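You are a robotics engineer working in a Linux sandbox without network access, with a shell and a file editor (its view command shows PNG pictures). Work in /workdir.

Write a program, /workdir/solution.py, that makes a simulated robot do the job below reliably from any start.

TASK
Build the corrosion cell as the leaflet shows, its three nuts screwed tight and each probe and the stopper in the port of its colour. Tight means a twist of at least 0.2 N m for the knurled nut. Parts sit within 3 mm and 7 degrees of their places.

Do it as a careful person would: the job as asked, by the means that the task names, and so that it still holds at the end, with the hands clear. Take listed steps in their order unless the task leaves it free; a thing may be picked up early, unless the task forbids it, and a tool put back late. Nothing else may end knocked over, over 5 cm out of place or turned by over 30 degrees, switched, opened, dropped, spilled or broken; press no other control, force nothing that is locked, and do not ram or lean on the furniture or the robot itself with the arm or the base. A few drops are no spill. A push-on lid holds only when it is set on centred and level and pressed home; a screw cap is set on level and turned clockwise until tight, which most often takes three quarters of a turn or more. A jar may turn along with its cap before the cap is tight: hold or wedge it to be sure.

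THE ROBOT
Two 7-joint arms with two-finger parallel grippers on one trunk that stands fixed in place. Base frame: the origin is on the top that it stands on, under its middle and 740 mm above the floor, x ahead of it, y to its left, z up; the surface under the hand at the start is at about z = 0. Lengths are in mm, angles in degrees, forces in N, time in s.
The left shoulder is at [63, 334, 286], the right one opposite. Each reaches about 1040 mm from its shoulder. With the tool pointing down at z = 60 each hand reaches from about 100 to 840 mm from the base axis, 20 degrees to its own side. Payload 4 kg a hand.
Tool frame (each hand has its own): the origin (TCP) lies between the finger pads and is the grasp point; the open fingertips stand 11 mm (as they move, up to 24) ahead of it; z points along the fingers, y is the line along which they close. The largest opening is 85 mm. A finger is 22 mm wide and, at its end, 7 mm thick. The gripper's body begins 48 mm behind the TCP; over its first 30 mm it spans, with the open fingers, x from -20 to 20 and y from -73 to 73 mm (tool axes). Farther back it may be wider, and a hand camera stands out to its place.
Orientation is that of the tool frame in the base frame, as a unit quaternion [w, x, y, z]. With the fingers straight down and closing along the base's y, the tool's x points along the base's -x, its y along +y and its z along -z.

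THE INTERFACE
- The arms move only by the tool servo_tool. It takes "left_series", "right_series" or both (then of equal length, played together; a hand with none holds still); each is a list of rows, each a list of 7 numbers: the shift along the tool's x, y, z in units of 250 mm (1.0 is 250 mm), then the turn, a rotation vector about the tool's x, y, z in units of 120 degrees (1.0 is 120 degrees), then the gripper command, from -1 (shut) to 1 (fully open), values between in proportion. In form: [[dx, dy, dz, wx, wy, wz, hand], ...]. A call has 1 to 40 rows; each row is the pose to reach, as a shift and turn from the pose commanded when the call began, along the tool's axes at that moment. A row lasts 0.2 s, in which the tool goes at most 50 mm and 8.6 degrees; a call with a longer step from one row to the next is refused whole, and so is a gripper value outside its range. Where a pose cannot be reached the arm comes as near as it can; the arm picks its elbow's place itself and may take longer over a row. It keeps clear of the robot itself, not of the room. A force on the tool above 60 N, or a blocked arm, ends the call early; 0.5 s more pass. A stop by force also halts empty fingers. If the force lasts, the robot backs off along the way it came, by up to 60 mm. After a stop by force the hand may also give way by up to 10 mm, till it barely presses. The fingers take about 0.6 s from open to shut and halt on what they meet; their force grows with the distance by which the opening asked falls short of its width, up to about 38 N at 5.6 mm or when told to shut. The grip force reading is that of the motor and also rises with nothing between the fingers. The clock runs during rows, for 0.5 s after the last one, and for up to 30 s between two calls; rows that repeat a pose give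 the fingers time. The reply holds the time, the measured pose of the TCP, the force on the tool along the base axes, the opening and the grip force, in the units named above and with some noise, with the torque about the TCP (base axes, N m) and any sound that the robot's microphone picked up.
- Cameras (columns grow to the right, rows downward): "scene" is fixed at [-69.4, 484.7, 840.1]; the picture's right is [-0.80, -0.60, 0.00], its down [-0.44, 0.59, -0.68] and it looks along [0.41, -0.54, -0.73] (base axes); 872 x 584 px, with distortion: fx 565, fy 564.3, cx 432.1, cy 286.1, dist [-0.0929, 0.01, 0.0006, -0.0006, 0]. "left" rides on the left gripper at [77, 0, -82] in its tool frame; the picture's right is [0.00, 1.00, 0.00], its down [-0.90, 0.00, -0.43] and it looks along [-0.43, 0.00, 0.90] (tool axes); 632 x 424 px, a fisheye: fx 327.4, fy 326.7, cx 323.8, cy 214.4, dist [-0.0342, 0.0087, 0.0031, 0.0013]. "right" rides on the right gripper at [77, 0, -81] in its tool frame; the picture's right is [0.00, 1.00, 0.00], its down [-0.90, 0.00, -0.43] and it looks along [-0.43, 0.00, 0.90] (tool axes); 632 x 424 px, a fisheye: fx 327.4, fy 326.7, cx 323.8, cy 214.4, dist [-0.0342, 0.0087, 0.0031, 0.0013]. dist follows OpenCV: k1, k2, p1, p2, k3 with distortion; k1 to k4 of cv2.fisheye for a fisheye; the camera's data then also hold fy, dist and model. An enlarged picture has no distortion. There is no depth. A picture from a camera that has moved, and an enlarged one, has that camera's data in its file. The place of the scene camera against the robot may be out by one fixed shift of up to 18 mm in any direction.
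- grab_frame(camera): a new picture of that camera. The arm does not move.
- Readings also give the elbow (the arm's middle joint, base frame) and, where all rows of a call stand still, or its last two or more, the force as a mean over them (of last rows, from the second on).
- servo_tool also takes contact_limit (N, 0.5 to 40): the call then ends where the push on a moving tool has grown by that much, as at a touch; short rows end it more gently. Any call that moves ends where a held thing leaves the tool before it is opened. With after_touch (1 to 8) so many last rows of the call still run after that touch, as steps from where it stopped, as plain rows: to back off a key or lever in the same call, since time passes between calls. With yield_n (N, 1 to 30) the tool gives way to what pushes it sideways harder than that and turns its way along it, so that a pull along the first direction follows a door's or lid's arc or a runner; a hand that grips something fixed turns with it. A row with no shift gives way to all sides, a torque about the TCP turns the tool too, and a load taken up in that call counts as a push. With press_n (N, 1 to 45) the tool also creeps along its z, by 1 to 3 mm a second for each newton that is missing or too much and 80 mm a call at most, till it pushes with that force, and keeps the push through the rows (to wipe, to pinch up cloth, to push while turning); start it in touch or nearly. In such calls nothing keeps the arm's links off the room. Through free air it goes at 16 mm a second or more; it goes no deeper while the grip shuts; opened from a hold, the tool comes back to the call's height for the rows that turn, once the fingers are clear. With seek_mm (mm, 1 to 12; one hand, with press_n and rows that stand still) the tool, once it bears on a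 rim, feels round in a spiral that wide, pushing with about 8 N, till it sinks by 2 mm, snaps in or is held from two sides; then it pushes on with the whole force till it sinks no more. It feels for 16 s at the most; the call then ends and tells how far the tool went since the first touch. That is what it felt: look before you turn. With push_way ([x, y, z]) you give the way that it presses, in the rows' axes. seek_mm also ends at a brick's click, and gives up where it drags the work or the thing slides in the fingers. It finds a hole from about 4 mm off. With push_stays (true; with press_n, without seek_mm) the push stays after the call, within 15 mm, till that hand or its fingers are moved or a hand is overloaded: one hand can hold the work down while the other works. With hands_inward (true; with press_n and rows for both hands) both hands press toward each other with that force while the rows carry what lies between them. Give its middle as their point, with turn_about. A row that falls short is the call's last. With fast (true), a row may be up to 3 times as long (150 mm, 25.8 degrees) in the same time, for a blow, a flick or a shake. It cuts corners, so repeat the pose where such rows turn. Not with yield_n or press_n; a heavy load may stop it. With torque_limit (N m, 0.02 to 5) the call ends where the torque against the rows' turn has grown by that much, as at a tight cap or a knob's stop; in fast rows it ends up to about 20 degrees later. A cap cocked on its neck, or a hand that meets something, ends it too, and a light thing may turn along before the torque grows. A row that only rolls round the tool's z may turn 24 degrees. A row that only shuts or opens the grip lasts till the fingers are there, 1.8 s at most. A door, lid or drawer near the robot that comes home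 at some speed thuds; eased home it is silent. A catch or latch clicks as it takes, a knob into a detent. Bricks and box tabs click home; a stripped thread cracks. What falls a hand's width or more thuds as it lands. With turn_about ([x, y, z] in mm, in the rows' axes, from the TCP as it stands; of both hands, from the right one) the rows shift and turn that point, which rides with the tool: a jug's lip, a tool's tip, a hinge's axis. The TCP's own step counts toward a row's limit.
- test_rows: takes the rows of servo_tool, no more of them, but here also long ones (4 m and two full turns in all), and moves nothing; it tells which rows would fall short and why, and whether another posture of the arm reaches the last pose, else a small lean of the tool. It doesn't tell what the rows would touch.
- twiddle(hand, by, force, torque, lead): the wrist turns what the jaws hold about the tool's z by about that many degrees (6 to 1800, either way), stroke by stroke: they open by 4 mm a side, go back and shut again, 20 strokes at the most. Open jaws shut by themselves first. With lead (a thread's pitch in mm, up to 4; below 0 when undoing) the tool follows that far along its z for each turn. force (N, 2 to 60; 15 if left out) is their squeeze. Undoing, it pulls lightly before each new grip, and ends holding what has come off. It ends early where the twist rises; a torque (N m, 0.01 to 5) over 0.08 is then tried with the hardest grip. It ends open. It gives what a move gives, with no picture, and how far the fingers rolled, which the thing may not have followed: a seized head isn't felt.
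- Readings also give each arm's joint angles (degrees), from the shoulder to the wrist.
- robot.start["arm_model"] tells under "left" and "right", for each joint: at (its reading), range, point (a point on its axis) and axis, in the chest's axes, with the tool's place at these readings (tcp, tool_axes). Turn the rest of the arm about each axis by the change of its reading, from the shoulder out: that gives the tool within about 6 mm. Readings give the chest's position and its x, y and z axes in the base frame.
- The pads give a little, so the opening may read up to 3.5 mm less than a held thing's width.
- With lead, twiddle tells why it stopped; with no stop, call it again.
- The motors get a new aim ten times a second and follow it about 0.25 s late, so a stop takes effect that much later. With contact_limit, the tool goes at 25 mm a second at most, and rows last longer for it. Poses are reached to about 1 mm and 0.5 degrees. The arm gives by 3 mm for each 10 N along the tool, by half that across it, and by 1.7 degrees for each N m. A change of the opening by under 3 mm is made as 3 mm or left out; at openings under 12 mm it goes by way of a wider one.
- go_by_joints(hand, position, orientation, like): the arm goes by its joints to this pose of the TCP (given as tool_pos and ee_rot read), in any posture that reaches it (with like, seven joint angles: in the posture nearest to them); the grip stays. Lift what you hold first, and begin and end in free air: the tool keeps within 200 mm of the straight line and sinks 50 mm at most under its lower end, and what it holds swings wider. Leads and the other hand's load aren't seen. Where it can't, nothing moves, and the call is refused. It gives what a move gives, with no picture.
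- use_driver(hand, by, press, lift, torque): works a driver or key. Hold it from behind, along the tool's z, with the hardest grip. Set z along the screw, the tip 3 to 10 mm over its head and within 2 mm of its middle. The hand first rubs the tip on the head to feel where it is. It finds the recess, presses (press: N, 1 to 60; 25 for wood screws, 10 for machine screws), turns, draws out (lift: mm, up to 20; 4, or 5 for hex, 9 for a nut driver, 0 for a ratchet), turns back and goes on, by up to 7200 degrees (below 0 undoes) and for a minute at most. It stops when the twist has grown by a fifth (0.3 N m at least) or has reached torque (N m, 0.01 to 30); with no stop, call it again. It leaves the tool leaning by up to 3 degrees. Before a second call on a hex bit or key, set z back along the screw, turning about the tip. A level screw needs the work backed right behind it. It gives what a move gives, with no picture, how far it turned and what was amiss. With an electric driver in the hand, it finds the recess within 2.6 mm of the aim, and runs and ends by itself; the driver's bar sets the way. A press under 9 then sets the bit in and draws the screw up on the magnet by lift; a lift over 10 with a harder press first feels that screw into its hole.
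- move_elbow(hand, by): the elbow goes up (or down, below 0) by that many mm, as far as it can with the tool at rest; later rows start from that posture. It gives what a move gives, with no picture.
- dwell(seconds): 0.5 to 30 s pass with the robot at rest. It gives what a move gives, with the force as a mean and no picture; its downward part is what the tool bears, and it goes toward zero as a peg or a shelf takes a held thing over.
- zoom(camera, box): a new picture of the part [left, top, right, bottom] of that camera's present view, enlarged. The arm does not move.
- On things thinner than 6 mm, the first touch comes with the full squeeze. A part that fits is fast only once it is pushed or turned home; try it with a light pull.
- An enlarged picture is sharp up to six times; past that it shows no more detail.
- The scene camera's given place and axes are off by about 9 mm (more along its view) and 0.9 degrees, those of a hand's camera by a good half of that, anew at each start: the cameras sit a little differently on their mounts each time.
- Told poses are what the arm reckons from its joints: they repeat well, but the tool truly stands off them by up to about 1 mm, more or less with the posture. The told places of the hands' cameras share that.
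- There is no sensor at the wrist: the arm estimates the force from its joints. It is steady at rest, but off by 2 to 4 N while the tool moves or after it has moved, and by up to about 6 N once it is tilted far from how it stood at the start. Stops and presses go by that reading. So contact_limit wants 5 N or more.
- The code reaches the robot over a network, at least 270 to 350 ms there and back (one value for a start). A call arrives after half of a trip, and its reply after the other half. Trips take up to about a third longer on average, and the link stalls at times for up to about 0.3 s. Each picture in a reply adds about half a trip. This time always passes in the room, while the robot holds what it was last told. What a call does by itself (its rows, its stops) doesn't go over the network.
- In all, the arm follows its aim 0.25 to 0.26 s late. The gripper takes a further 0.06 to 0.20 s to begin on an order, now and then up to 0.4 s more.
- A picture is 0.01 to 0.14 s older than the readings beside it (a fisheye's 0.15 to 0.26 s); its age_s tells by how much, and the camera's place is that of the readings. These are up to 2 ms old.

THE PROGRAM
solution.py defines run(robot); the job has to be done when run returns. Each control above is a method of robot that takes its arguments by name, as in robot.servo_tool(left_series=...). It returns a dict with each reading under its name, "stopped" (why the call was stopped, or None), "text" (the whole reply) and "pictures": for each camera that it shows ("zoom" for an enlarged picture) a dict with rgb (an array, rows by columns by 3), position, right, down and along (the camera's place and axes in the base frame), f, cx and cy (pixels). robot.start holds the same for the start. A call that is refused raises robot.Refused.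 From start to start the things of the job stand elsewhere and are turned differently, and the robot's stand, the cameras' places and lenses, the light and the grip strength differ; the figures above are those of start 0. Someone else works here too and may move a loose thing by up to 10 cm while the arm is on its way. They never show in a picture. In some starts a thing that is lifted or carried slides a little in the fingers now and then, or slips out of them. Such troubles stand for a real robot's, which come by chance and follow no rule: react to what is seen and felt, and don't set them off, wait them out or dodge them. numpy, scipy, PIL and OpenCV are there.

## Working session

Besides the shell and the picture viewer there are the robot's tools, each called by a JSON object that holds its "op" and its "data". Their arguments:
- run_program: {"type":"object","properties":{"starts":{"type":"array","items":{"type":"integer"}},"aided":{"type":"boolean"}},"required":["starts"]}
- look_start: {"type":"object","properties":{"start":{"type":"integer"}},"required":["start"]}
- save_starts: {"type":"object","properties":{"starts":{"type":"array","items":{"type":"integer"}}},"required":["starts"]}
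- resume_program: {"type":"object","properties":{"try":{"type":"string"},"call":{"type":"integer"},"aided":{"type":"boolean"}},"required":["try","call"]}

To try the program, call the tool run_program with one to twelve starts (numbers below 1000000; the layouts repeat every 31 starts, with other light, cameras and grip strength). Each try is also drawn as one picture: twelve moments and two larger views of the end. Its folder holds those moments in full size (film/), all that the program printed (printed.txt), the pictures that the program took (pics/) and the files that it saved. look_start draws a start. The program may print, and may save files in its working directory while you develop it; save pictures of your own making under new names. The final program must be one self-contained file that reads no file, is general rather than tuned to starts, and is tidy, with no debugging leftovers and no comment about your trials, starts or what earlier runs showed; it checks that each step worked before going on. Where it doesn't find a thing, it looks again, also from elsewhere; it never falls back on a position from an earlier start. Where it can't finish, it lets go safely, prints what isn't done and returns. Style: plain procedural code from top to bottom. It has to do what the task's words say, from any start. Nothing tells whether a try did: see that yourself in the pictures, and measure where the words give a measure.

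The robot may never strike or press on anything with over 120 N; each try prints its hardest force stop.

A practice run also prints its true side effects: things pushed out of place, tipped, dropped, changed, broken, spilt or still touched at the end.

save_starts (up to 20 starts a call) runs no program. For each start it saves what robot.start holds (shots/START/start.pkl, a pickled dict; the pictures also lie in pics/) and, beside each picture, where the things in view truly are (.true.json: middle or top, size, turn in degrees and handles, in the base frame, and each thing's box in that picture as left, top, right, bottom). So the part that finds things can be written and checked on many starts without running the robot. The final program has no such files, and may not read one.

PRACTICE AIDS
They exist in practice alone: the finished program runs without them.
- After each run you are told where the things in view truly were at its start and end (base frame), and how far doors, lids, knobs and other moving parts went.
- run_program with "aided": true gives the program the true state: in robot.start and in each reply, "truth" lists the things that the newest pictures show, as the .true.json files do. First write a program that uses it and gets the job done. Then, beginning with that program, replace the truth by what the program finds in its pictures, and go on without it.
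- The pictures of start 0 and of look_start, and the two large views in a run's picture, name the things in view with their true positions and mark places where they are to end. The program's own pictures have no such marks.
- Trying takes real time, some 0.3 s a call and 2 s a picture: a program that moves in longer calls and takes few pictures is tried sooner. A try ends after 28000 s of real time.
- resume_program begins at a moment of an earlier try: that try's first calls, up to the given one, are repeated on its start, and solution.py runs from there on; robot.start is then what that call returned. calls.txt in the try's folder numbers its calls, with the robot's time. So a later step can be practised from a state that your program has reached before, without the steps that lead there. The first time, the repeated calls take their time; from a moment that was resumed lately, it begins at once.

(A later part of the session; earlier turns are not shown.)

```bash
cd /workdir && cat src/p5_task.py
```

```text
# ---------------------------------------------------------------- taking, carrying and setting down

def seat_of(name):
    """Where a part belongs, going by the newest sight of the base or the lid."""
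    base, lid, kind = state.things["base"], state.things["lid"], state.things[name].kind
    if kind == "probe":
        port = PROBES[name][2]
        at = on(lid, SHAPES["lid"].height * UP if port is None else PORT_RADIUS * spoke(port) + LID_THICKNESS * UP)
    elif kind == "nut":
        at = on(lid, STUD_RADIUS * spoke(state.studs[name]) + (SEAT_HEIGHT[kind] - SEAT_HEIGHT["lid"]) * UP)
    else:
        at = on(base, SEAT_HEIGHT[kind] * UP)
    return as_goal(new_thing(name, at, yaw_of(base)), seat=True)


def is_seated(name):
    thing, seat = state.things[name], seat_of(name)
    aligned = tilt_of(thing) < 4 and (name != "lid" or abs(wrap(yaw_of(thing) - yaw_of(seat))) < 3)
    return aligned and np.linalg.norm(thing.at - seat.at) < 2.5


def holds(plan):
    return state.grip[plan.hand] == -1 and opening(plan.hand) > 2 and state.now[plan.hand + "_grasp_force"] > 10


def holds_as_planned(plan):
    """Whether the opening is the thing's width. A makeshift grip may turn the thing, so any width will do for it."""
    return holds(plan) and (plan.makeshift or -3.6 < opening(plan.hand) - plan.width < 2.5)


def hold_on(thing, hand):
    """A thing's place and axes in the tool's frame."""
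    p, R = tool_pose(hand)
    return SimpleNamespace(at=R.T @ (thing.at - p), axes=R.T @ thing.axes)


def square_up(hold, kind, grip):
    """Corrects a hold for the pads having centred the thing and set its axis along their faces."""
    axis, pinch = hold.axes[:, 2], (fingertip(grip.width) - 8) * UP
    R = turn(np.cross(axis, axis * [1, 0, 1]), math.degrees(1))
    hold.at, hold.axes = pinch + R @ (hold.at - pinch), R @ hold.axes
    hold.at[1] = -grip.side * SHAPES[kind].wall


def follow(name, hand):
    """Notes a held thing where the tool now has it."""
    thing, (p, R) = state.things[name], tool_pose(hand)
    thing.at, thing.axes = p + R @ state.hold.at, R @ state.hold.axes


def let_go(hand, way):
    set_opening(hand, opening(hand) + 13)
    p, R = state.aim[hand]
    play(hand, steps((p, R), (p + 25 * way, R), 8) + steps((p + 25 * way, R), (p + 110 * way, R), 30))


def take(name, plan):
    """Looks at a thing from above and from close by, grips it and lifts it. Tells whether it did."""
    thing, hand = state.things[name], plan.hand
    planned = copy_of(thing)
    p, R = grip_pose(thing, plan.take, plan)
    way = way_in(thing.kind, R)
    set_opening(hand, plan.width + plan.play)
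    if not travel(hand, p + HOVER * way, R) or not reaches(hand, p, R):
        return False
    for stand_off in (45, 0):
        note("take", name, stand_off)
        seen = sight(name, look(hand), either_way_up=True)
        as_planned = seen and apart(thing.at, planned.at) < 6 and np.linalg.norm(rotvec(thing.axes @ planned.axes.T)) < 10
        aim = grip_pose(thing, plan.take, plan)[0] + stand_off * way
        if not as_planned or move(hand, aim, R, contact_limit=12)["stopped"]:
            move(hand, p + HOVER * way, R, step=15)
            if not seen:
                find_again(name, hand)
            return False
    set_opening(hand, 0)
    if not holds_as_planned(plan):
        set_opening(hand, max(opening(hand), plan.width) + 13)
        move(hand, p + HOVER * way, R, step=15)
        return False
    note("gripped", name)
    state.hold, thing.in_port = hold_on(thing, hand), False
    if not plan.makeshift:
        square_up(state.hold, thing.kind, plan)
    move(hand, aim + 110 * way, R, step=15)
    return True


def pose_for(plan):
    """The tool's pose that has the held thing level at the plan's goal."""
    R = tool_axes(plan.leave, plan.lean + plan.tip)
    R = righting(R @ state.hold.axes[:, 2]) @ R
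    if plan.goal.seat and plan.goal.kind == "lid":
        R = turn(UP, yaw_of(plan.goal) - bearing(R @ state.hold.axes[:, 0])) @ R
    return plan.goal.at - R @ state.hold.at, R


def plan_route(name, plan, over_goal, leaving, arriving, twist):
    """How a held thing passes all others on its way to a pose over its goal: best low, and over the bare table.

    The hand climbs to a first pose with the axes leaving, goes from start to end, and comes down from a last pose with
    the axes arriving. It twists either early, from first to start, or late, from end to last.
    """
    hand, shape, here = plan.hand, SHAPES[state.things[name].kind], state.aim[plan.hand]
    load = state.hold.at + drum(shape.radius, -rod_of(name), shape.height, 16) @ state.hold.axes.T
    boxes, rows = np.vstack([hand_boxes(plan.width), [[load.min(0), load.max(0)]]]), obstacles([name])
    bystanders, lowest, best = obstacles([name, *state.cell]), max(here[0][2], over_goal[0][2]), None
    for z in np.arange(lowest, max(lowest, 370) + 1, 15):
        first, last = within_reach(hand, level_with(here[0], z), leaving), within_reach(hand, level_with(over_goal[0], z), arriving)
        climbs = [steps(low, high, 40) for low, high in ((here, first), (over_goal, last))]
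        for early, bow in itertools.product({twist, 0.0}, (0, -70, 70, -140, 140)):
            starts = [(first[0], turn(UP, angle) @ leaving) for angle in np.linspace(0, early, 8)]
            ends = [(last[0], turn(UP, angle) @ arriving) for angle in np.linspace(early - twist, 0, 8)]
            poses = route(hand, starts[-1], ends[0], bow)
            passed = starts + poses + ends + [pose for climb in climbs for pose in climb[len(climb) // 2:]]
            lack = max(0.0, 18 - min(room(boxes, *pose, rows) for pose in passed))
            cost = lack + z / 50 + abs(bow) / 100 + 0.5 * (early != twist) + 0.4 * overflown(poses, bystanders)
            if cost < cost_of(best):
                best = SimpleNamespace(first=first, start=starts[-1], end=ends[0], last=last, early=early, bow=bow, cost=cost)
        if best.cost < z / 50 + 0.3:
            break
    note("carry", name, best.cost, best.first[0][2], best.bow, best.early, twist)
    return best


def carry(name, plan):
    """Takes a held thing to a place over its goal. Tells whether it got there."""
    hand, kind = plan.hand, state.things[name].kind
    (p0, R0), (p, R) = state.aim[hand], pose_for(plan)
    p = p + max(plan.goal.entry + 50, 110 - plan.goal.at[2]) * way_in(kind, R)
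    leaving, arriving = [tool_axes(heading_of(axes)) if plan.tip else axes for axes in (R0, R)]
    twist = twist_of(hand, p, arriving) - twist_of(hand, p0, leaving)
    twist = twist if (plan.tip or not plan.lean) and abs(twist) > 40 else 0.0
    way = plan_route(name, plan, (p, R), leaving, arriving, twist)
    going = (way.first[0][2] < p0[2] + 2 and not plan.tip) or not move(hand, *way.first, step=25)["stopped"]
    if going and way.early:
        going = swing(hand, *way.start) and holds(plan)
    going = going and not play(hand, route(hand, state.aim[hand], way.end, way.bow))["stopped"]
    if going and way.early != twist:
        going = swing(hand, *way.last) and holds(plan)
    return going and not move(hand, p, R, step=25)["stopped"] and np.linalg.norm(tool_pose(hand)[0] - p) < 10


def sight_load(name, plan):
    """Measures anew how a thing sits in the grip and where its seat is. Tells whether both are still there."""
    hand, kind = plan.hand, state.things[name].kind
    view = look(hand)
    follow(name, hand)
    if not holds(plan):
        return False
    if sight_held(name, view):
        state.hold = hold_on(state.things[name], hand)
    if plan.goal.seat and kind != "lid" and apart(state.things[name].at, plan.goal.at) < 20:
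        if not sight_cell(view) and "lid" not in state.cell:
            return False
        plan.goal = seat_of(name)
    return True


def has_caught(name, plan):
    """Whether a thing that was lowered has stopped short of its goal.

    On the table it may come down with one edge first, and a probe whose rod is well in its hole drops the rest of the way.
    """
    thing = state.things[name]
    highest = plan.goal.at[2] + (12 if not plan.goal.entry else 9 if thing.kind == "probe" else 2)
    follow(name, plan.hand)
    note("touch", name, thing.at - plan.goal.at)
    if thing.at[2] > highest:
        sight_load(name, plan)
    return holds(plan) and thing.at[2] > highest


def set_down(name, plan):
    """Lowers a held thing to its goal by sight and then by touch; where it catches, feels round and tries to the side."""
    thing, hand, entry = state.things[name], plan.hand, plan.goal.entry
    note("over", name)
    if not sight_load(name, plan):
        return False
    for nudge in NUDGES:
        p, R = pose_for(plan)
        move(hand, p + (entry + 10) * UP, R, step=6, contact_limit=12)
        note("enter", name, nudge)
        if not sight_load(name, plan):
            return False
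        p, R = pose_for(plan)
        p = p + turn(UP, heading_of(R)) @ [*nudge, 0]
        above = (p + (entry + 8) * UP, R)
        poses = steps(state.aim[hand], above, 3) + [above] + steps(above, (p - 3 * UP, R), 3)
        play(hand, poses + poses[-1:], contact_limit=8)
        caught = has_caught(name, plan)
        if caught and plan.goal.seat and thing.kind != "probe":
            play(hand, [state.aim[hand]] * 2, press_n=8, seek_mm=3, push_way=(R.T @ -UP).tolist())
            caught = has_caught(name, plan)
        if not caught:
            return holds(plan)
        move(hand, state.aim[hand][0] + (plan.goal.at[2] + entry + 10 - thing.at[2]) * UP, step=6)
    return False


def deliver(name, plan):
    """Carries a held thing to the plan's goal and leaves it there. Tells whether it did; if not, it may still be held."""
    thing, hand = state.things[name], plan.hand
    note("lifted", name)
    arrived = sight_load(name, plan) and carry(name, plan) and set_down(name, plan)
    if holds(plan) and not arrived:
        return False
    follow(name, hand)
    if apart(thing.at, plan.goal.at) < 6:
        thing.at[2], thing.axes = plan.goal.at[2], righting(thing.axes[:, 2]) @ thing.axes
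        thing.in_port = plan.goal.seat and name in PROBES
    if arrived:
        let_go(hand, way_in(thing.kind, state.aim[hand][1]))
    note("after", name)
    if plan.makeshift or not (arrived and sight_left(name, look(hand))):
        find_again(name, hand)
    return arrived


def sight_left(name, view):
    """Checks on a thing that the hand has just left, and on the cell that it may stand in."""
    thing = state.things[name]
    if name != "lid" and apart(thing.at, state.things["base"].at) < PLATE_HALF:
        sight_cell(view)
    return stands_in_port(thing, view) if thing.in_port else sight(name, view)


def study_base(hand, heading):
    """Looks at the base from close above, and for it if it is not there."""
    p, R = grip_pose(seat_of("lid"), heading, new_grip("lid"))
    set_opening(hand, 85)
    note("study", "base")
    if travel(hand, p + 90 * UP, R) and not sight_cell(look(hand)):
        before, parts = state.things["base"], {name: state.things.pop(name) for name in state.cell[1:]}
        find_again("base", hand)
        state.things.update(parts)
        move_cell(before)


def put_back(name, plan, origin):
    """Returns a held thing that did not go in to where it was taken from."""
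    deliver(name, SimpleNamespace(**{**vars(plan), "leave": plan.take, "tip": 0.0, "goal": as_goal(origin)}))
    if holds(plan):
        raise Unfinished(f"the {name} goes neither to its seat nor back")
    if "lid" not in state.cell:
        study_base(plan.hand, plan.leave)


def fit_part(name):
    """Brings a part to its seat, by way of the table where no one grip does it, and tries again after a mishap."""
    shunned = []
    for _ in range(24):
        plan = plan_move(name, seat_of(name), shunned)
        if not plan:
            raise Unfinished(f"no grip reaches the {name}")
        note("plan", name, plan)
        if name == "lid" and plan.goal.seat:
            study_base(plan.hand, plan.leave)  # The lid will hide it.
            plan.goal = seat_of(name)
        origin = copy_of(state.things[name])
        if take(name, plan):
            if deliver(name, plan) and is_seated(name):
                state.cell.append(name)
                return
            if holds(plan):
                put_back(name, plan, origin)
        shunned = shunned + [plan] if apart(origin.at, state.things[name].at) < 6 else []
    raise Unfinished(f"the {name} does not go to its seat")


# ---------------------------------------------------------------- the nuts

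def stroke(hand, back, forth=0.0, sink=0.0):
    """Opens, rolls back, shuts on the nut and turns it clockwise."""
    p, R = state.aim[hand]
    loose = (SHAPES["nut"].width + 10) / 42.5 - 1
    out = np.linspace(0, back, math.ceil(back / 22.5) + 1).tolist() + [back]
    home = np.linspace(0, 1, math.ceil(forth / 22.5) + 1).tolist() + [1.0]
    rows = [[0, 0, 0, 0, 0, -angle / 120, loose] for angle in out]
    rows += [[0, 0, share * sink / 250, 0, 0, (share * forth - back) / 120, -1] for share in home]
    reply = ask("servo_tool", **{hand + "_series": rows})
    state.grip[hand] = -1.0
    track(hand, p + sink * R[:, 2], R @ turn(UP, forth - back), sure=not reply["stopped"])


def view_of_stud(name, hand):
    """A new view of a nut on its stud, with the cell and so the stud measured anew."""
    view = look(hand)
    sight_cell(view)
    state.things[name].at = level_with(seat_of(name).at, state.things[name].at[2])
    return view


def stand_over(name, hand, p, R):
    """Takes the open hand to a place over a nut on its stud, and measures the nut from there."""
    set_opening(hand, SHAPES["nut"].width + 13)
    if not travel(hand, p + 60 * UP, R):
        raise Unfinished(f"the {hand} arm finds no way to the {name}")
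    note("stand", name)
    if not sight(name, view_of_stud(name, hand)):
        raise Unfinished(f"the {name} is not seen on its stud")


def draw_home(hand, p, R):
    """A short stroke with the fingertips resting on the lid, which takes a nut further than a free grip does."""
    move(hand, p, R @ turn(UP, -30))
    move(hand, p - 12 * UP, step=2, contact_limit=8)
    note("home", tool_pose(hand)[0] - p)
    stroke(hand, 0, 60, sink=1.0)
    set_opening(hand, SHAPES["nut"].width + 13)
    move(hand, p, step=4)


def turn_nut(name, stance, degrees, home=False):
    """Turns a nut on its stud, stroke by stroke, and measures its height afterward."""
    nut, hand = state.things[name], stance.hand
    stand_over(name, hand, *grip_pose(nut, stance.heading, stance))
    p, R = grip_pose(nut, stance.heading, stance)
    if move(hand, p, R, contact_limit=12)["stopped"]:
        raise Unfinished(f"the fingers do not get round the {name}")
    count = math.ceil(degrees / (2 * stance.sweep))
    sweep, sink = degrees / count, min(PITCH * degrees / 360, max(0.0, thread_left(name)))
    for k in range(count):
        stroke(hand, sweep if k else sweep / 2, sweep, sink / count)
        if not holds_as_planned(stance):
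            raise Unfinished(f"the {name} is no longer between the fingers")
    weak = state.now[hand + "_grasp_force"] < FIRM_GRIP
    set_opening(hand, SHAPES["nut"].width + 13)
    for _ in range(home * (1 + weak)):
        draw_home(hand, p, R)
    move(hand, state.aim[hand][0] + 60 * UP, step=15)
    nut.at = nut.at - sink * UP
    note("turned", name)
    sight_height(name, view_of_stud(name, hand))


def press_along(hand, shift):
    """Shifts the aim of a tool that presses on a nut's rim. The arm is springy, so the tool lags behind."""
    p, R = state.aim[hand]
    poses = steps((p, R), (p + shift, R), 4)
    return play(hand, poses + poses[-1:] * 2, press_n=RIM_PRESS, push_way=(R.T @ -UP).tolist())


def push_nut(name):
    """Presses the shut fingertips on a nut's rim and pushes it round. Tells whether it is down and bears the twist asked for."""
    nut, push = state.things[name], plan_push(name)
    hand, along = push.hand, spoke(push.way)
    stand_over(name, hand, *rim_pose(nut, push))
    p, R = rim_pose(nut, push)
    set_opening(hand, 0)
    move(hand, p + 8 * UP, R, step=15)
    move(hand, p - 6 * UP, R, step=2, contact_limit=8)
    reply = press_along(hand, 0 * along)
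    start, pushed, slid, twist = tool_pose(hand)[0], 0.0, 0.0, 0.0
    nut.at = nut.at + (start[2] - p[2]) * UP
    note("rim", name, push, start - p, thread_left(name))
    while not reply["stopped"] and twist < 1.4 * TIGHT and slid < 6 and pushed < 40:
        reply = press_along(hand, 4 * along)
        pushed, slid = pushed + 4, (tool_pose(hand)[0] - start) @ along
        twist = max(twist, -along @ reply[hand + "_wrist_force"] * SHAPES["nut"].radius / 1000)
        note("slid", name, pushed, slid, np.array(reply[hand + "_wrist_force"]) @ np.array([along, spoke(push.way + 90), UP]).T)
    if not reply["stopped"]:
        press_along(hand, (slid - pushed) * along)
    move(hand, state.aim[hand][0] + 60 * UP, step=6)
    note("pushed", name, twist)
    return twist >= TIGHT and -THREAD < thread_left(name) < THREAD / 2


def thread_left(name):
    """How far a nut stands above the lid."""
    return state.things[name].at[2] - state.things["lid"].at[2] - LID_THICKNESS


def handiest_nut(stud):
    """Of the nuts that are not on a stud yet, the one that is easiest to bring to this one."""
    options = []
    for name in [name for name in NUTS if name not in state.studs]:
        state.studs[name] = stud
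        plan = plan_move(name, seat_of(name), ())
        del state.studs[name]
        options.append((cost_of(plan) + 30 * bool(plan and not plan.goal.seat), name))
    return min(options)[1]


def fit_nuts():
    """Runs all three nuts down to just short of the lid, so that it is not pulled askew, then tightens them in turn."""
    stances = {}
    for stud in STUD_BEARINGS:
        name = handiest_nut(stud)
        state.studs[name] = stud
        fit_part(name)
        stances[name] = plan_stance(name)
        turn_nut(name, stances[name], 360 * THREAD / PITCH - 120)
    loose = list(state.studs)
    for name in loose:
        turn_nut(name, stances[name], 540)
    for degrees in (180, 720, 720, 720):
        for name in loose:
            turn_nut(name, stances[name], degrees, home=True)
        loose = [name for name in loose if not push_nut(name)]
    if loose:
        print(f"Turned home, but not felt to be tight: {', '.join(loose)}.")


# ---------------------------------------------------------------- the job

def begin(robot):
    state.robot, state.now = robot, robot.start
    state.aim = {hand: tool_pose(hand) for hand in HANDS}
    state.trust, state.grip = dict.fromkeys(HANDS, 1), dict.fromkeys(HANDS, 1.0)
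    state.parked, state.calibrated = dict.fromkeys(HANDS, False), dict.fromkeys(HANDS, False)
    state.mounts = {hand: np.zeros(6) for hand in HANDS}
    state.things, state.cell, state.studs, state.table_tone = {}, ["base"], {}, {}


def clear_hands():
    """Sets down by touch whatever a hand still holds, and takes both hands away."""
    for hand in HANDS:
        if state.grip[hand] == -1 and opening(hand) > 1.5:
            move(hand, level_with(state.aim[hand][0], 20), step=5, contact_limit=8)
            let_go(hand, UP)
    for hand in HANDS:
        park(hand)


def run(robot):
    begin(robot)
    to_do = ["disc", "cap", "tube", "lid", "nuts", *PROBES]
    try:
        survey()
        while to_do:
            if to_do[0] == "nuts":
                fit_nuts()
            else:
                fit_part(to_do[0])
            del to_do[0]
    except (Unfinished, robot.Refused) as trouble:
        print(f"Stopped: {trouble}. Not done: {', '.join(to_do)}.")
    clear_hands()
```

```bash
cd /workdir && cat src/p4_find.py
```

```text
# ---------------------------------------------------------------- finding things by their colours

def tone_of(rgb):
    """Log brightness, log red over green and log blue over green."""
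    return np.log(np.stack([rgb.mean(-1), rgb[..., 0] / rgb[..., 1], rgb[..., 2] / rgb[..., 1]], -1))


def tones(view):
    """The picture's tones. Notes the table's tone too, which stands in for views that show too little of the table."""
    if not hasattr(view, "tones"):
        view.tones = tone_of(cv2.GaussianBlur(view.rgb, (0, 0), 0.8) + 1)
        places = grid(np.arange(60, 480, 12), np.arange(-380, 440, 12), [0])
        places = places[visible(view, places)]
        if len(places) > 150 or view.hand not in state.table_tone:
            state.table_tone[view.hand] = np.median(sample(view.tones, project(view, places)[None])[0], axis=0)
        view.table_tone = state.table_tone[view.hand]
    return view.tones


def likeness(view, colour):
    """How well each pixel matches a colour, from 0 to 1. The mirror disc has no colour of its own, only an edge.

    A colour is reckoned in several shades, since it fades where a bright picture clips.
    """
    tone = tones(view)
    if colour == "edge":
        slope = np.hypot(*np.gradient(tone[..., 0]))
        return slope ** 2 / (slope ** 2 + 0.02 ** 2)
    middle, spread = np.array(COLOURS[colour])
    brightness, red, blue = np.exp(view.table_tone + middle)
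    rgb = np.array([red, 1, blue]) * 3 * brightness / (red + 1 + blue)
    shades = tone_of(np.minimum(np.outer(np.exp(np.linspace(-0.3, 0.3, 13)), rgb), 256))
    misses = [tone[..., 0] - shades[6, 0]] + [tone[..., k] - np.interp(tone[..., 0], shades[:, 0], shades[:, k]) for k in (1, 2)]
    return np.exp(-0.5 * sum((miss / s) ** 2 for miss, s in zip(misses, spread))).astype(np.float32)


def band(inner, outer, z):
    return np.vstack([circle(radius, z, int(3 * radius) + 6) for radius in np.linspace(inner, outer, 4)])


def paint_of(thing):
    return PROBES[thing.name][0] if thing.kind == "probe" else PAINTS[thing.kind]


def template(thing):
    """Where a thing shows a colour (weight above 0) and where it does not: a list of colour, level points, weight."""
    kind = thing.kind
    side = np.linspace(-1, 1, 30)
    plate, rim = grid(side, side, [0]), np.vstack([grid(side, [-1, 1], [0]), grid([-1, 1], side, [0])])
    if kind == "base":
        word = grid(np.arange(-24, 25, 2), [-76, -74, -72], [PLATE_TOP])
        return [("plate", 80 * plate + PLATE_TOP * UP, 0.7), ("plate", 96 * rim + PLATE_TOP * UP, -0.7),
                ("plate", word, -0.15), ("brass", circle(23, RING_TOP, 60), 0.5)]
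    if kind == "holder":
        top = np.array([*HOLDER_HALF, 0])
        return [("grey", 0.9 * top * plate + HOLDER_TOP * UP, 0.6), ("grey", (top + 25) * rim + HOLDER_TOP * UP, -0.6),
                ("edge", top * rim + HOLDER_TOP * UP, 0.8), ("edge", (top - 9) * rim + HOLDER_TOP * UP, -0.8)]
    if kind == "leaflet":
        slope, across = np.array([0, LEAFLET_DEPTH / LEAFLET_TOP, 1]), grid(np.arange(-200, 201, 5), [0], [0])
        beside = grid([-240, -230, -220, 220, 230, 240], [0], [0])
        layers = [("cream", across - [0, 15, 0], -0.3), ("cream", across + (LEAFLET_TOP + 20) * slope, -0.2)]
        for z in (10, LEAFLET_TOP / 2, LEAFLET_TOP - 10):
            layers += [("cream", across + z * slope, 0.4), ("cream", beside + z * slope, -0.2)]
        return layers
    if kind == "lid":
        rings = [(f"{paint} ring", PORT_RADIUS * spoke(port) + band(7, 11, LID_THICKNESS), 0.25)
                 for paint, _, port in PROBES.values() if f"{paint} ring" in COLOURS]
        return rings + [("white", band(52, 64, LID_THICKNESS), 0.5), ("white", band(92, 100, LID_THICKNESS), -0.5)]
    shape, colour = SHAPES[kind], paint_of(thing)
    if lie_of(thing) == 90:
        inner = shape.radius if kind == "disc" else min(shape.radius, shape.height / 2)
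        outer = math.hypot(shape.radius, shape.height / 2)
        return [(colour, band(1, 0.8 * inner, shape.radius), 1.0), (colour, band(outer + 6, outer + 13, shape.radius), -1.0)]
    if kind == "tube":
        return [(colour, band(48, 56, 40), 1.2), (colour, band(85, 100, 40), -0.6), (colour, band(2, 20, 40), -0.6)]
    if kind == "disc":
        return [(colour, circle(shape.radius, shape.height, 60), 1.3), (colour, band(2, 13, shape.height), -1.0),
                (colour, band(30, 38, shape.height), -0.5)]
    return [(colour, band(BORES.get(kind, 2) + 2, shape.radius - 2, shape.height), 1.0),
            (colour, band(shape.radius + 9, shape.radius + 16, shape.height), -1.0)]


def colour_map(views, colour, z):
    """A plan of the level z: how well each cell matches the colour in the views that show it."""
    cells = grid(MAP_X, MAP_Y, [z]).reshape(len(MAP_X), len(MAP_Y), 3)
    total, weight = np.zeros((2, len(MAP_X), len(MAP_Y)), np.float32)
    for view in views:
        coarse = cells[1::3, 1::3].reshape(-1, 3)
        shown = visible(view, coarse) * (400 / np.linalg.norm(coarse - view.eye, axis=1)) ** 3
        shown = cv2.resize(shown.reshape(cells[1::3, 1::3].shape[:2]), total.shape[::-1])
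        total += shown * sample(likeness(view, colour), project(view, cells))
        weight += shown
    return total / (weight + 0.1)


def candidates(name, views, level=0.0, lie=0, lift=0.0):
    """The free places at a level over which the views, laid over each other, look most like that thing."""
    thing = laid(name, level * UP, lie)
    layers, maps = template(thing), {}
    for colour, points, _ in layers:
        if (colour, points[0, 2]) not in maps:
            maps[colour, points[0, 2]] = colour_map(views, colour, level + lift + points[0, 2])
    yaws = {"base": np.arange(0, 360, 6), "lid": np.arange(0, 360, 10), "holder": np.arange(0, 180, 5),
            "leaflet": np.arange(-160, -19, 4)}.get(thing.kind, [0])
    scores = np.zeros((len(yaws), len(MAP_X), len(MAP_Y)), np.float32)
    for score, yaw in zip(scores, yaws):
        for colour, points, weight in layers:
            cells = np.rint((points @ turn(UP, yaw).T)[:, :2] / MAP_STEP).astype(int)
            reach = np.abs(cells).max()
            kernel = np.zeros((2 * reach + 1, 2 * reach + 1), np.float32)
            np.add.at(kernel, tuple((cells + reach).T), weight / len(points))
            score += cv2.filter2D(maps[colour, points[0, 2]], -1, kernel, borderType=cv2.BORDER_CONSTANT)
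    places, found = grid(MAP_X, MAP_Y, [level]), []
    margin = 9 if name == "disc" and lie else 1  # On its rim it is a mere knot of edges, as is the border of any known thing.
    best = (scores.max(0) * ndimage.minimum_filter(is_free(places).reshape(scores.shape[1:]), margin)).ravel()
    while len(found) < 4 and best.max() > max(0.15, 0.55 * found[0].score if found else 0):
        i = best.argmax()
        found.append(new_thing(name, places[i] + lift * UP, yaws[scores.reshape(len(yaws), -1)[:, i].argmax()]))
        found[-1].score = float(best[i])
        best[np.linalg.norm(places - places[i], axis=1) < (1.8 * SHAPES[thing.kind].radius if thing.kind in SHAPES else 100)] = 0
    return found


def is_free(places):
    """Which places lie on the table, the base, the holder or the lid, and have no known thing on them."""
    faces, sky = [solids(thing)[0] for thing in state.things.values() if thing.kind in ("base", "holder", "lid")], 1e6 * UP
    return ~hidden(places + 3 * UP, sky, known_solids(None)) & ((places[:, 2] < 3) | hidden(places - 3 * UP, sky, faces))


def best_views(thing, views):
    worth = [seen_edges(thing, view)[1] / np.linalg.norm(view.eye - thing.at) for view in views]
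    return [views[i] for i in np.argsort(worth)[::-1][:3]]


def locate(name, views):
    """Looks for a thing where it stands before the work, and notes it where the views bear it out best."""
    fits = []
    for spot in candidates(name, views, HOLDER_TOP if name in PROBES else 0.0):
        nearest = best_views(spot, views)
        fit = fit_edges(fit_edges(spot, nearest, sliding(spot, 10, 5)), nearest, sliding(spot, 2, 1))
        note("candidate", name, fit.at, yaw_of(fit), fit.score, fit.support)
        if fit.support > LEAST_SUPPORT[fit.kind] and is_free(fit.at[None])[0]:
            fits.append(fit)
    if fits:
        state.things[name] = max(fits, key=lambda fit: fit.score * fit.support ** 2)


def colour_at(points, colour, views):
    """How well the views show a colour at these points."""
    return np.median([sample(likeness(view, colour), project(view, points)[None]).mean() for view in views])


def has_its_colour(thing, views):
    shape, colour = SHAPES[thing.kind], paint_of(thing)
    points = on(thing, circle(max(0.7 * shape.radius, shape.wall), 0.75 * shape.height, 24))
    return colour == "edge" or colour_at(points, colour, views) > 0.1


def stands_in_port(probe, view):
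    """Whether the top of a probe's handle shows where it belongs. Its edges tell little against the port's ring."""
    top = on(probe, circle(0.77 * SHAPES["probe"].radius, SHAPES["probe"].height, 24))
    share = (sample(likeness(view, paint_of(probe)), project(view, top)[None]) > 0.1).mean()
    note("in_port", probe.name, share)
    return share > 0.55


def adopt(fit):
    """Notes a fit as the thing's place, if the pictures bear it out."""
    note("fit", fit.name, fit.at, fit.at - state.things[fit.name].at, yaw_of(fit), tilt_of(fit), fit.support)
    if fit.support < LEAST_SUPPORT[fit.kind]:
        return False
    state.things[fit.name].at, state.things[fit.name].axes = fit.at, fit.axes
    return True


def sight(name, view, either_way_up=False):
    """Measures anew where a resting thing is; tells whether it is still there."""
    thing = state.things[name]
    freedoms = sliding(thing, 8, 2) + [shift(UP, 0, 1.0)] * (thing.kind in ("base", "lid"))
    fit = fit_edges(thing, [view], freedoms)
    if either_way_up and thing.kind in UPENDED_BONUS and lie_of(thing) != 90:
        both = fit, fit_edges(upended(thing), [view], freedoms)
        fit = max(both, key=lambda fit: fit.support + UPENDED_BONUS[fit.kind] * (lie_of(fit) == 180))
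    return (thing.kind != "probe" or has_its_colour(fit, [view])) and adopt(fit)


def move_cell(before):
    """Takes all that is in the cell along with the one part whose place has just been measured anew."""
    after = state.things[before.name]
    swivelled = after.axes @ before.axes.T
    for part in [state.things[name] for name in state.cell if name != before.name]:
        part.at, part.axes = after.at + swivelled @ (part.at - before.at), swivelled @ part.axes


def sight_cell(view):
    """Measures anew where the cell is, by its lid or else by its base."""
    before = copy_of(state.things["lid" if "lid" in state.cell else "base"])
    seen = sight(before.name, view)
    move_cell(before)
    return seen


def sight_height(name, view, play=0.3):
    """Measures anew how high a thing is that can only move up and down: on a stud or between the fingers."""
    thing = state.things[name]
    return adopt(fit_edges(thing, [view], [shift(UP, 12, 5.0), shift([1, 0, 0], play, play), shift([0, 1, 0], play, play)]))


def sight_held(name, view):
    """Measures anew how a thing sits between the fingers. The lid's weight can also swing it."""
    if name != "lid":
        return sight_height(name, view)
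    ahead, across = spoke(heading_of(view.R)), view.R[:, 1]
    freedoms = [shift(UP, 12, 8), shift(ahead, 0, 2), shift(across, 0, 1), swivel(across, 8, 4), swivel(ahead, 0, 2), swivel(UP, 8, 4)]
    return adopt(fit_edges(state.things[name], [view], freedoms, pivot=view.p + 20 * view.R[:, 2]))


# ---------------------------------------------------------------- surveying the table

def sweep(radius, twist=0.0):
    """Views of the whole table from high up, three from each hand."""
    views = []
    for hand in HANDS:
        for outward in (-55, -5, 40):
            if travel(hand, *around(hand, outward, radius, 420, twist, lean=-14)):
                note("survey", hand, outward)
                views.append(look(hand))
    return views


def views_over(hand, at, stations, most=math.inf):
    """Views of a place from stations over it, each a height, a twist of the hand and a shift along the tool's x and y."""
    views, rows = [], obstacles()
    for z, twist, x, y in stations:
        R = tool_axes(bearing(at - SHOULDER[hand]) + twist)
        p, R = within_reach(hand, level_with(at + R @ [x, y, 0], z), R)
        if len(views) < most and clearance(p, R, 85, UP, rows) > 15 and (swing if views and z > 214 else travel)(hand, p, R):
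            note("cal", hand, z, twist)
            views.append(look(hand))
    return views


def calibrate(views):
    """Finds the base roughly, and then on it how both cameras sit. Adds the views taken for that."""
    stations = [(330, -90, 0, -70), (330, 0, -70, 0), (330, 90, 40, 70), (215, 120, 0, 30),
                (215, 60, -60, -30), (215, 0, 20, -30), (215, -60, -60, 30), (215, -120, 0, 0)]
    for base in candidates("base", views)[:2]:
        state.things["base"] = base
        for hand in HANDS[::-1]:
            if not state.calibrated[hand]:
                close = views_over(hand, base.at, stations)
                if not fit_mount(hand, close):
                    break
                views += close
        del state.things["base"]
    for view in views:
        mount(view, state.mounts[view.hand])
    return all(state.calibrated.values())


def locate_all(names, views):
    """Looks for those of these things that are not known; tells whether all are known then."""
    for name in names:
        if name not in state.things:
            locate(name, views)
    return all(name in state.things for name in names)


def survey():
    """Finds the whole kit, looking again from elsewhere for what is missing."""
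    names = [*FIXTURES, "lid", "cap", "tube", *NUTS, "disc", *PROBES]
    views = [make_view(hand, state.robot.start["pictures"][hand], tool_pose(hand)[0], opening(hand)) for hand in HANDS]
    for hand in HANDS:
        p, R = state.aim[hand]
        move(hand, level_with(p, max(p[2], 400)), step=40)
    for radius, twist in SWEEPS:
        views += sweep(radius, twist)
        if (all(state.calibrated.values()) or calibrate(views)) and locate_all(names, views):
            feet = [rows[rows[:, 2] < 25] for rows in [robot_body(), *map(body, state.things.values())]]
            state.table = ConvexHull(np.vstack(feet)[:, :2]).equations
            return
    raise Unfinished("not found: " + ", ".join(name for name in names if name not in state.things))


# ---------------------------------------------------------------- finding what was moved or has fallen

def tumbling(thing):
    """The freedoms of a thing that may rest on anything."""
    tips = [swivel(UP, 0, 5), swivel(thing.axes[:, 1], 12, 15)] if lie_of(thing) == 90 else [swivel(axis, 10, 10) for axis in np.eye(3)[:2]]
    return [shift([1, 0, 0], 0, 5), shift([0, 1, 0], 0, 5), shift(UP, 10, 10), *tips] + [swivel(UP, 0, 5)] * (thing.kind == "lid")


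def guesses(spot, lies):
    """The ways in which a thing can rest at a spot with these lies: flat, lying, or with one side up on something."""
    flat = [laid(spot.name, spot.at, lie, yaw=yaw_of(spot)) for lie in lies if lie != 90]
    lying = [laid(spot.name, spot.at, 90, toward) for toward in range(0, 360, 15) if 90 in lies]
    propped = [laid(spot.name, spot.at, abs(lie - 10), toward, yaw_of(spot)) for lie in lies if lie != 90 for toward in range(0, 360, 45)]
    return flat + lying + propped * (spot.kind != "probe")


def likely_spots(name, views):
    """Where the colours hint at a thing on all that it can have fallen on, the best first: each a score and guesses."""
    thing, spots = new_thing(name, [0, 0, 0]), []
    for level in [0.0, PLATE_TOP, HOLDER_TOP] + [lid.at[2] + LID_THICKNESS for lid in state.things.values() if lid.kind == "lid"]:
        if thing.kind == "probe":  # It lies, stands on its rod, or has its rod in a hole.
            ways = [(90, 0.0, (90,)), (0, rod_of(name), (0,))] + ([(0, 0.0, (0,))] if level > rod_of(name) + 5 else [])
        else:
            ways = [(lie, 0.0, SHAPES[thing.kind].lies) for lie in SHAPES[thing.kind].lies[:2]]
        for lie, lift, lies in ways:
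            spots += [(spot.score, guesses(spot, lies)) for spot in candidates(name, views, level, lie, lift)]
    return sorted([spot for spot in spots if off_table(spot[1][0].at) < 180], key=lambda spot: -spot[0])


def is_buried(thing):
    """Whether a thing would be inside the holder or the leaflet, but for a rod in its hole."""
    points = np.array([middle_of(thing), on(thing, -rod_of(thing.name) * UP) if lie_of(thing) == 90 else middle_of(thing)])
    return hidden(points, 1e6 * UP, [solids(state.things[name])[0] for name in ("holder", "leaflet")]).any()


def evidence(fit):
    """How much speaks for a fit. One that is not propped up is the likelier."""
    if is_buried(fit):
        return -math.inf
    level = min(abs(tilt_of(fit) - lie) for lie in (0, 90, 180)) < 0.01
    return (fit.support - LEAST_SUPPORT[fit.kind] * (0.84 if level else 1.0)) * fit.count


def fit_fallen(guessed, views):
    """Of these ways for a thing to rest, the one that the views bear out best."""
    views, floor = best_views(guessed[0], views), underside(guessed[0]) - 1 - SHAPES[guessed[0].kind].radius / 25
    fits = loose = sorted([fit_edges(guess, views, sliding(guess, 10, 8), middle_of(guess)) for guess in guessed], key=evidence)[::-1]
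    for most in (5, 2) if len(fits) > 1 else ():
        loose = sorted([fit_edges(fit, views, tumbling(fit), middle_of(fit)) for fit in loose[:most]], key=evidence)[::-1]
        fits = fits + [fit for fit in loose if underside(fit) > floor]
    best = max(fits, key=evidence)
    note("candidate", best.name, guessed[0].at, "best", middle_of(best), tilt_of(best), best.support, best.count)
    return best


def close_views(thing):
    """Views of a thing from close by and from three sides."""
    shape, at, views = SHAPES[thing.kind], middle_of(thing), []
    height = max(170, at[2] + 100 + shape.radius)
    for hand in sorted(HANDS, key=lambda hand: abs(apart(at, SHOULDER[hand]) - 420)):
        if len(views) < 3:
            set_opening(hand, 85)
            views += views_over(hand, at, [(height, twist, x, 0) for x in (20, 90) for twist in (0, 110, -110, 55, -55)], 3 - len(views))
    return views


def is_empty_seat(disc, views):
    """Whether what looks like the disc is only its seat, in which the bare plate shows."""
    middle, bare = middle_of(disc), colour_at(on(disc, band(2, 12, SHAPES["disc"].height)), "plate", views)
    return apart(middle, state.things["base"].at) < 15 and (middle[2] < PLATE_TOP + 5 or bare > min(disc.support, 0.7))


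def is_genuine(fit, views):
    """Whether a fit has its thing's colour, and is not some known thing."""
    views, others = best_views(fit, views), [thing for thing in state.things.values() if thing.kind in ("nut", "probe")]
    if is_buried(fit) or (fit.name == "disc" and is_empty_seat(fit, views)):
        return False
    return all(np.linalg.norm(middle_of(fit) - middle_of(other)) > 15 for other in others) and has_its_colour(fit, views)


def is_new(guessed, earlier):
    return all(len(guessed) != len(other) or np.linalg.norm(guessed[0].at - other[0].at) > 8 for other in earlier)


def search(lost, views, tried):
    """Looks for a thing where it was and wherever it can have fallen, then at the likeliest new spots from close by."""
    options, fits = [], []
    for score, guessed in [(0.6, [lost])] + likely_spots(lost.name, views):
        if len(options) < 9 and is_new(guessed, tried + [other for _, _, other in options]):
            fit = fit_fallen(guessed, views)
            options.append((score * fit.support ** 2 * math.sqrt(fit.count) * (0.2 + is_genuine(fit, views)), fit, guessed))
    for _, rough, guessed in sorted(options, key=lambda option: -option[0])[:3]:
        views += close_views(rough)
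        tried.append(guessed)
        fit = fit_fallen(guessed, views)
        if fit.support > LEAST_SUPPORT[fit.kind] and is_genuine(fit, views):
            fits.append(fit)
            if fit.support > 1.6 * LEAST_SUPPORT[fit.kind]:
                break
    return fits


def find_again(name, hand):
    """Looks for a thing that may not be where it was: first from over that place, then all over the table."""
    note("find_again", name)
    rise(hand)
    set_opening(hand, 85)
    lost, moved, tried, fits = state.things.pop(name), [], [], []
    views = views_over(hand, lost.at, [(330, twist, x, y) for twist, x, y in ((0, -60, 0), (70, -30, 90), (-70, -30, -90))])
    if name == "base":
        moved = [name]
    elif name in PROBES and views and apart(lost.at, state.things["holder"].at) < HOLDER_HALF[0] and not sight("holder", views[0]):
        moved = ["holder"] + [other for other in PROBES if other not in (name, *state.cell)]
        state.things = {other: thing for other, thing in state.things.items() if other not in moved}
    for more in (None, *SWEEPS):
        views += sweep(*more) if more else []
        if locate_all(moved, views):
            if name in moved:
                return
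            fits += search(lost, views, tried)
            if any(fit.support > 1.35 * LEAST_SUPPORT[fit.kind] for fit in fits):
                break
    if not fits:
        raise Unfinished(f"the {name} is nowhere to be seen")
    state.things[name] = max(fits, key=evidence)
    note("found", name, state.things[name].at, state.things[name].axes[:, 2], state.things[name].support)
```

```bash
cd /workdir && ls runs/047_start251 | head -20; cat runs/047_start251/printed.txt | tail -20; grep -n -i "stop\|leant\|blocked" runs/047_start251/calls.txt | head -20; cat dev/log.py
```

```text
calls.txt
film
film.png
log.txt
meta.pkl
pics
printed.txt
solution.py
v000.png
v001.png
v002.png
v003.png
v004.png
v005.png
v006.png
v007.png
v008.png
v009.png
v010.png
v011.png
disc route: found [276.0, 2.0, 7.0] 0 0.81 true [([276.0, 2.0, 7.0], 0)]; ok disc 208
cap route: found [327.0, -39.0, 6.0] 0 0.94 true [([326.0, -39.0, 6.0], 0)]; ok cap 171
tube route: found [161.0, -134.0, 40.0] 0 0.53 true [([161.0, -133.0, 40.0], 0)]; ok tube 163
lid route: found [389.0, -116.0, 24.0] 6 0.96 true [([397.0, -112.0, 23.0], 7)]; found [466.0, 164.0, 15.0] 0 0.97 true [([472.0, 170.0, 15.0], 0)]; ok lid 353
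first nut route: found [487.0, -245.0, 8.0] 180 0.82 true [([487.0, -245.0, 8.0], 180)]; ok first nut 488
second nut route: found [232.0, -141.0, 8.0] 180 0.74 true [([232.0, -141.0, 8.0], 180)]; found [440.0, 152.0, 8.0] 180 0.79 true [([440.0, 152.0, 8.0], 180)]; found [507.0, 93.0, 13.0] 90 0.66 true [([506.0, 93.0, 14.0], 90)]; FAILED second nut clock


import pickle, time, traceback
TRUTH=[None]; _LOG=open('log.txt','w'); _META=[]; _TAG=[('start',)]; _T0=time.time()
def _fmt(x):
    if isinstance(x,SimpleNamespace): return '{'+' '.join(f'{k}={_fmt(v)}' for k,v in vars(x).items())+'}'
    if isinstance(x,(float,np.floating)): return '%.2f'%x
    if isinstance(x,dict): return ' '.join(f'{k}={_fmt(v)}' for k,v in x.items())
    if isinstance(x,list): return '['+' '.join(map(_fmt,x))+']'
    if isinstance(x,np.ndarray): return str(x.round(2).tolist())
    return str(x)
def note(*a):
    if a[0] not in('fit','candidate','mount','carry','plan','in_port'): _TAG[0]=a
    print('## %.0f %.0f'%(state.now['clock'],time.time()-_T0),*map(_fmt,a),file=_LOG,flush=True)
def _set_truth(r):
    t=r.get('truth')
    if t is not None: TRUTH[0]=t['things'] if isinstance(t,dict) else t
_ask=ask; _N=[0]
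def ask(method,**k):
    h=k.get('hand') or k.get('camera') or ('left' if 'left_series' in k else 'right' if 'right_series' in k else None)
    opts={a:b for a,b in k.items() if a not in('left_series','right_series','hand','like','orientation')}
    try: r=_ask(method,**k)
    except state.robot.Refused as e:
        print('   REFUSED',method,h,_fmt(opts)[:200],str(e)[:300],file=_LOG,flush=True); raise
    _N[0]+=1
    extra=[l[:260] for l in r['text'].split('\n') if l and not l.startswith(('left_','right_','chest','clock','truth','left joints','right joints'))]
    if method=='grab_frame':
        _set_truth(r)
        tag=_TAG[0]; nm=tag[1] if len(tag)>1 and isinstance(tag[1],str) else ''
        if TRUTH[0] and nm in state.things:
            th=state.things[nm]; key={'probe':nm.replace('first ','').replace('second ',''),'base':'cell base'}.get(th.kind,th.kind)
            c=[t for t in TRUTH[0] if t['name'].endswith(key) and (th.kind=='probe' or t['name']!='gas tube')]
            c.sort(key=lambda t:np.linalg.norm(np.array(t['centre'])-tool_pose(h)[0]))
            print('   truth',len(_META),[(t['centre'],t['yaw'],t['tilt'],t['foot_top_z']) for t in c[:1]],file=_LOG,flush=True)
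    elif method=='test_rows':
        if 'every row' not in r['text']: print('  ',_N[0],'test_rows',r['text'][:400],file=_LOG,flush=True)
    elif method not in('dwell','zoom') and h:
        print('  ',_N[0],method[:5],h[0],r[h+'_tool_pos'],'F',r[h+'_wrist_force'],'Tz',r[h+'_torque'][2],'w',r[h+'_width'],r[h+'_grasp_force'],'j',[round(v) for v in r[h+'_joint angles']],{a:b for a,b in opts.items() if a!='position'} or '',extra or '',file=_LOG,flush=True)
    return r
_make_view=make_view
def make_view(hand,picture,p,width):
    _META.append(dict(tag=tuple(_fmt(x) if not isinstance(x,(str,int,float)) else x for x in _TAG[0]),hand=hand,picture={k:v for k,v in picture.items() if k!='rgb'},p=list(p),width=width,truth=TRUTH[0],call=_N[0],mount=state.mounts[hand].copy(),things={n:(t.kind,t.at.copy(),t.axes.copy(),{'in_port':t.in_port}) for n,t in state.things.items()}))
    print('   view',len(_META)-1,file=_LOG,flush=True)
    cv2.imwrite('v%03d.png'%(len(_META)-1),picture['rgb'][...,::-1])
    pickle.dump(_META,open('meta.pkl','wb'))
    return _make_view(hand,picture,p,width)
_run=run
def run(robot):
    _set_truth(robot.start)
    try: _run(robot)
    except Exception:
        traceback.print_exc(file=_LOG); _LOG.flush(); print('CRASH')
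    note('end')
```

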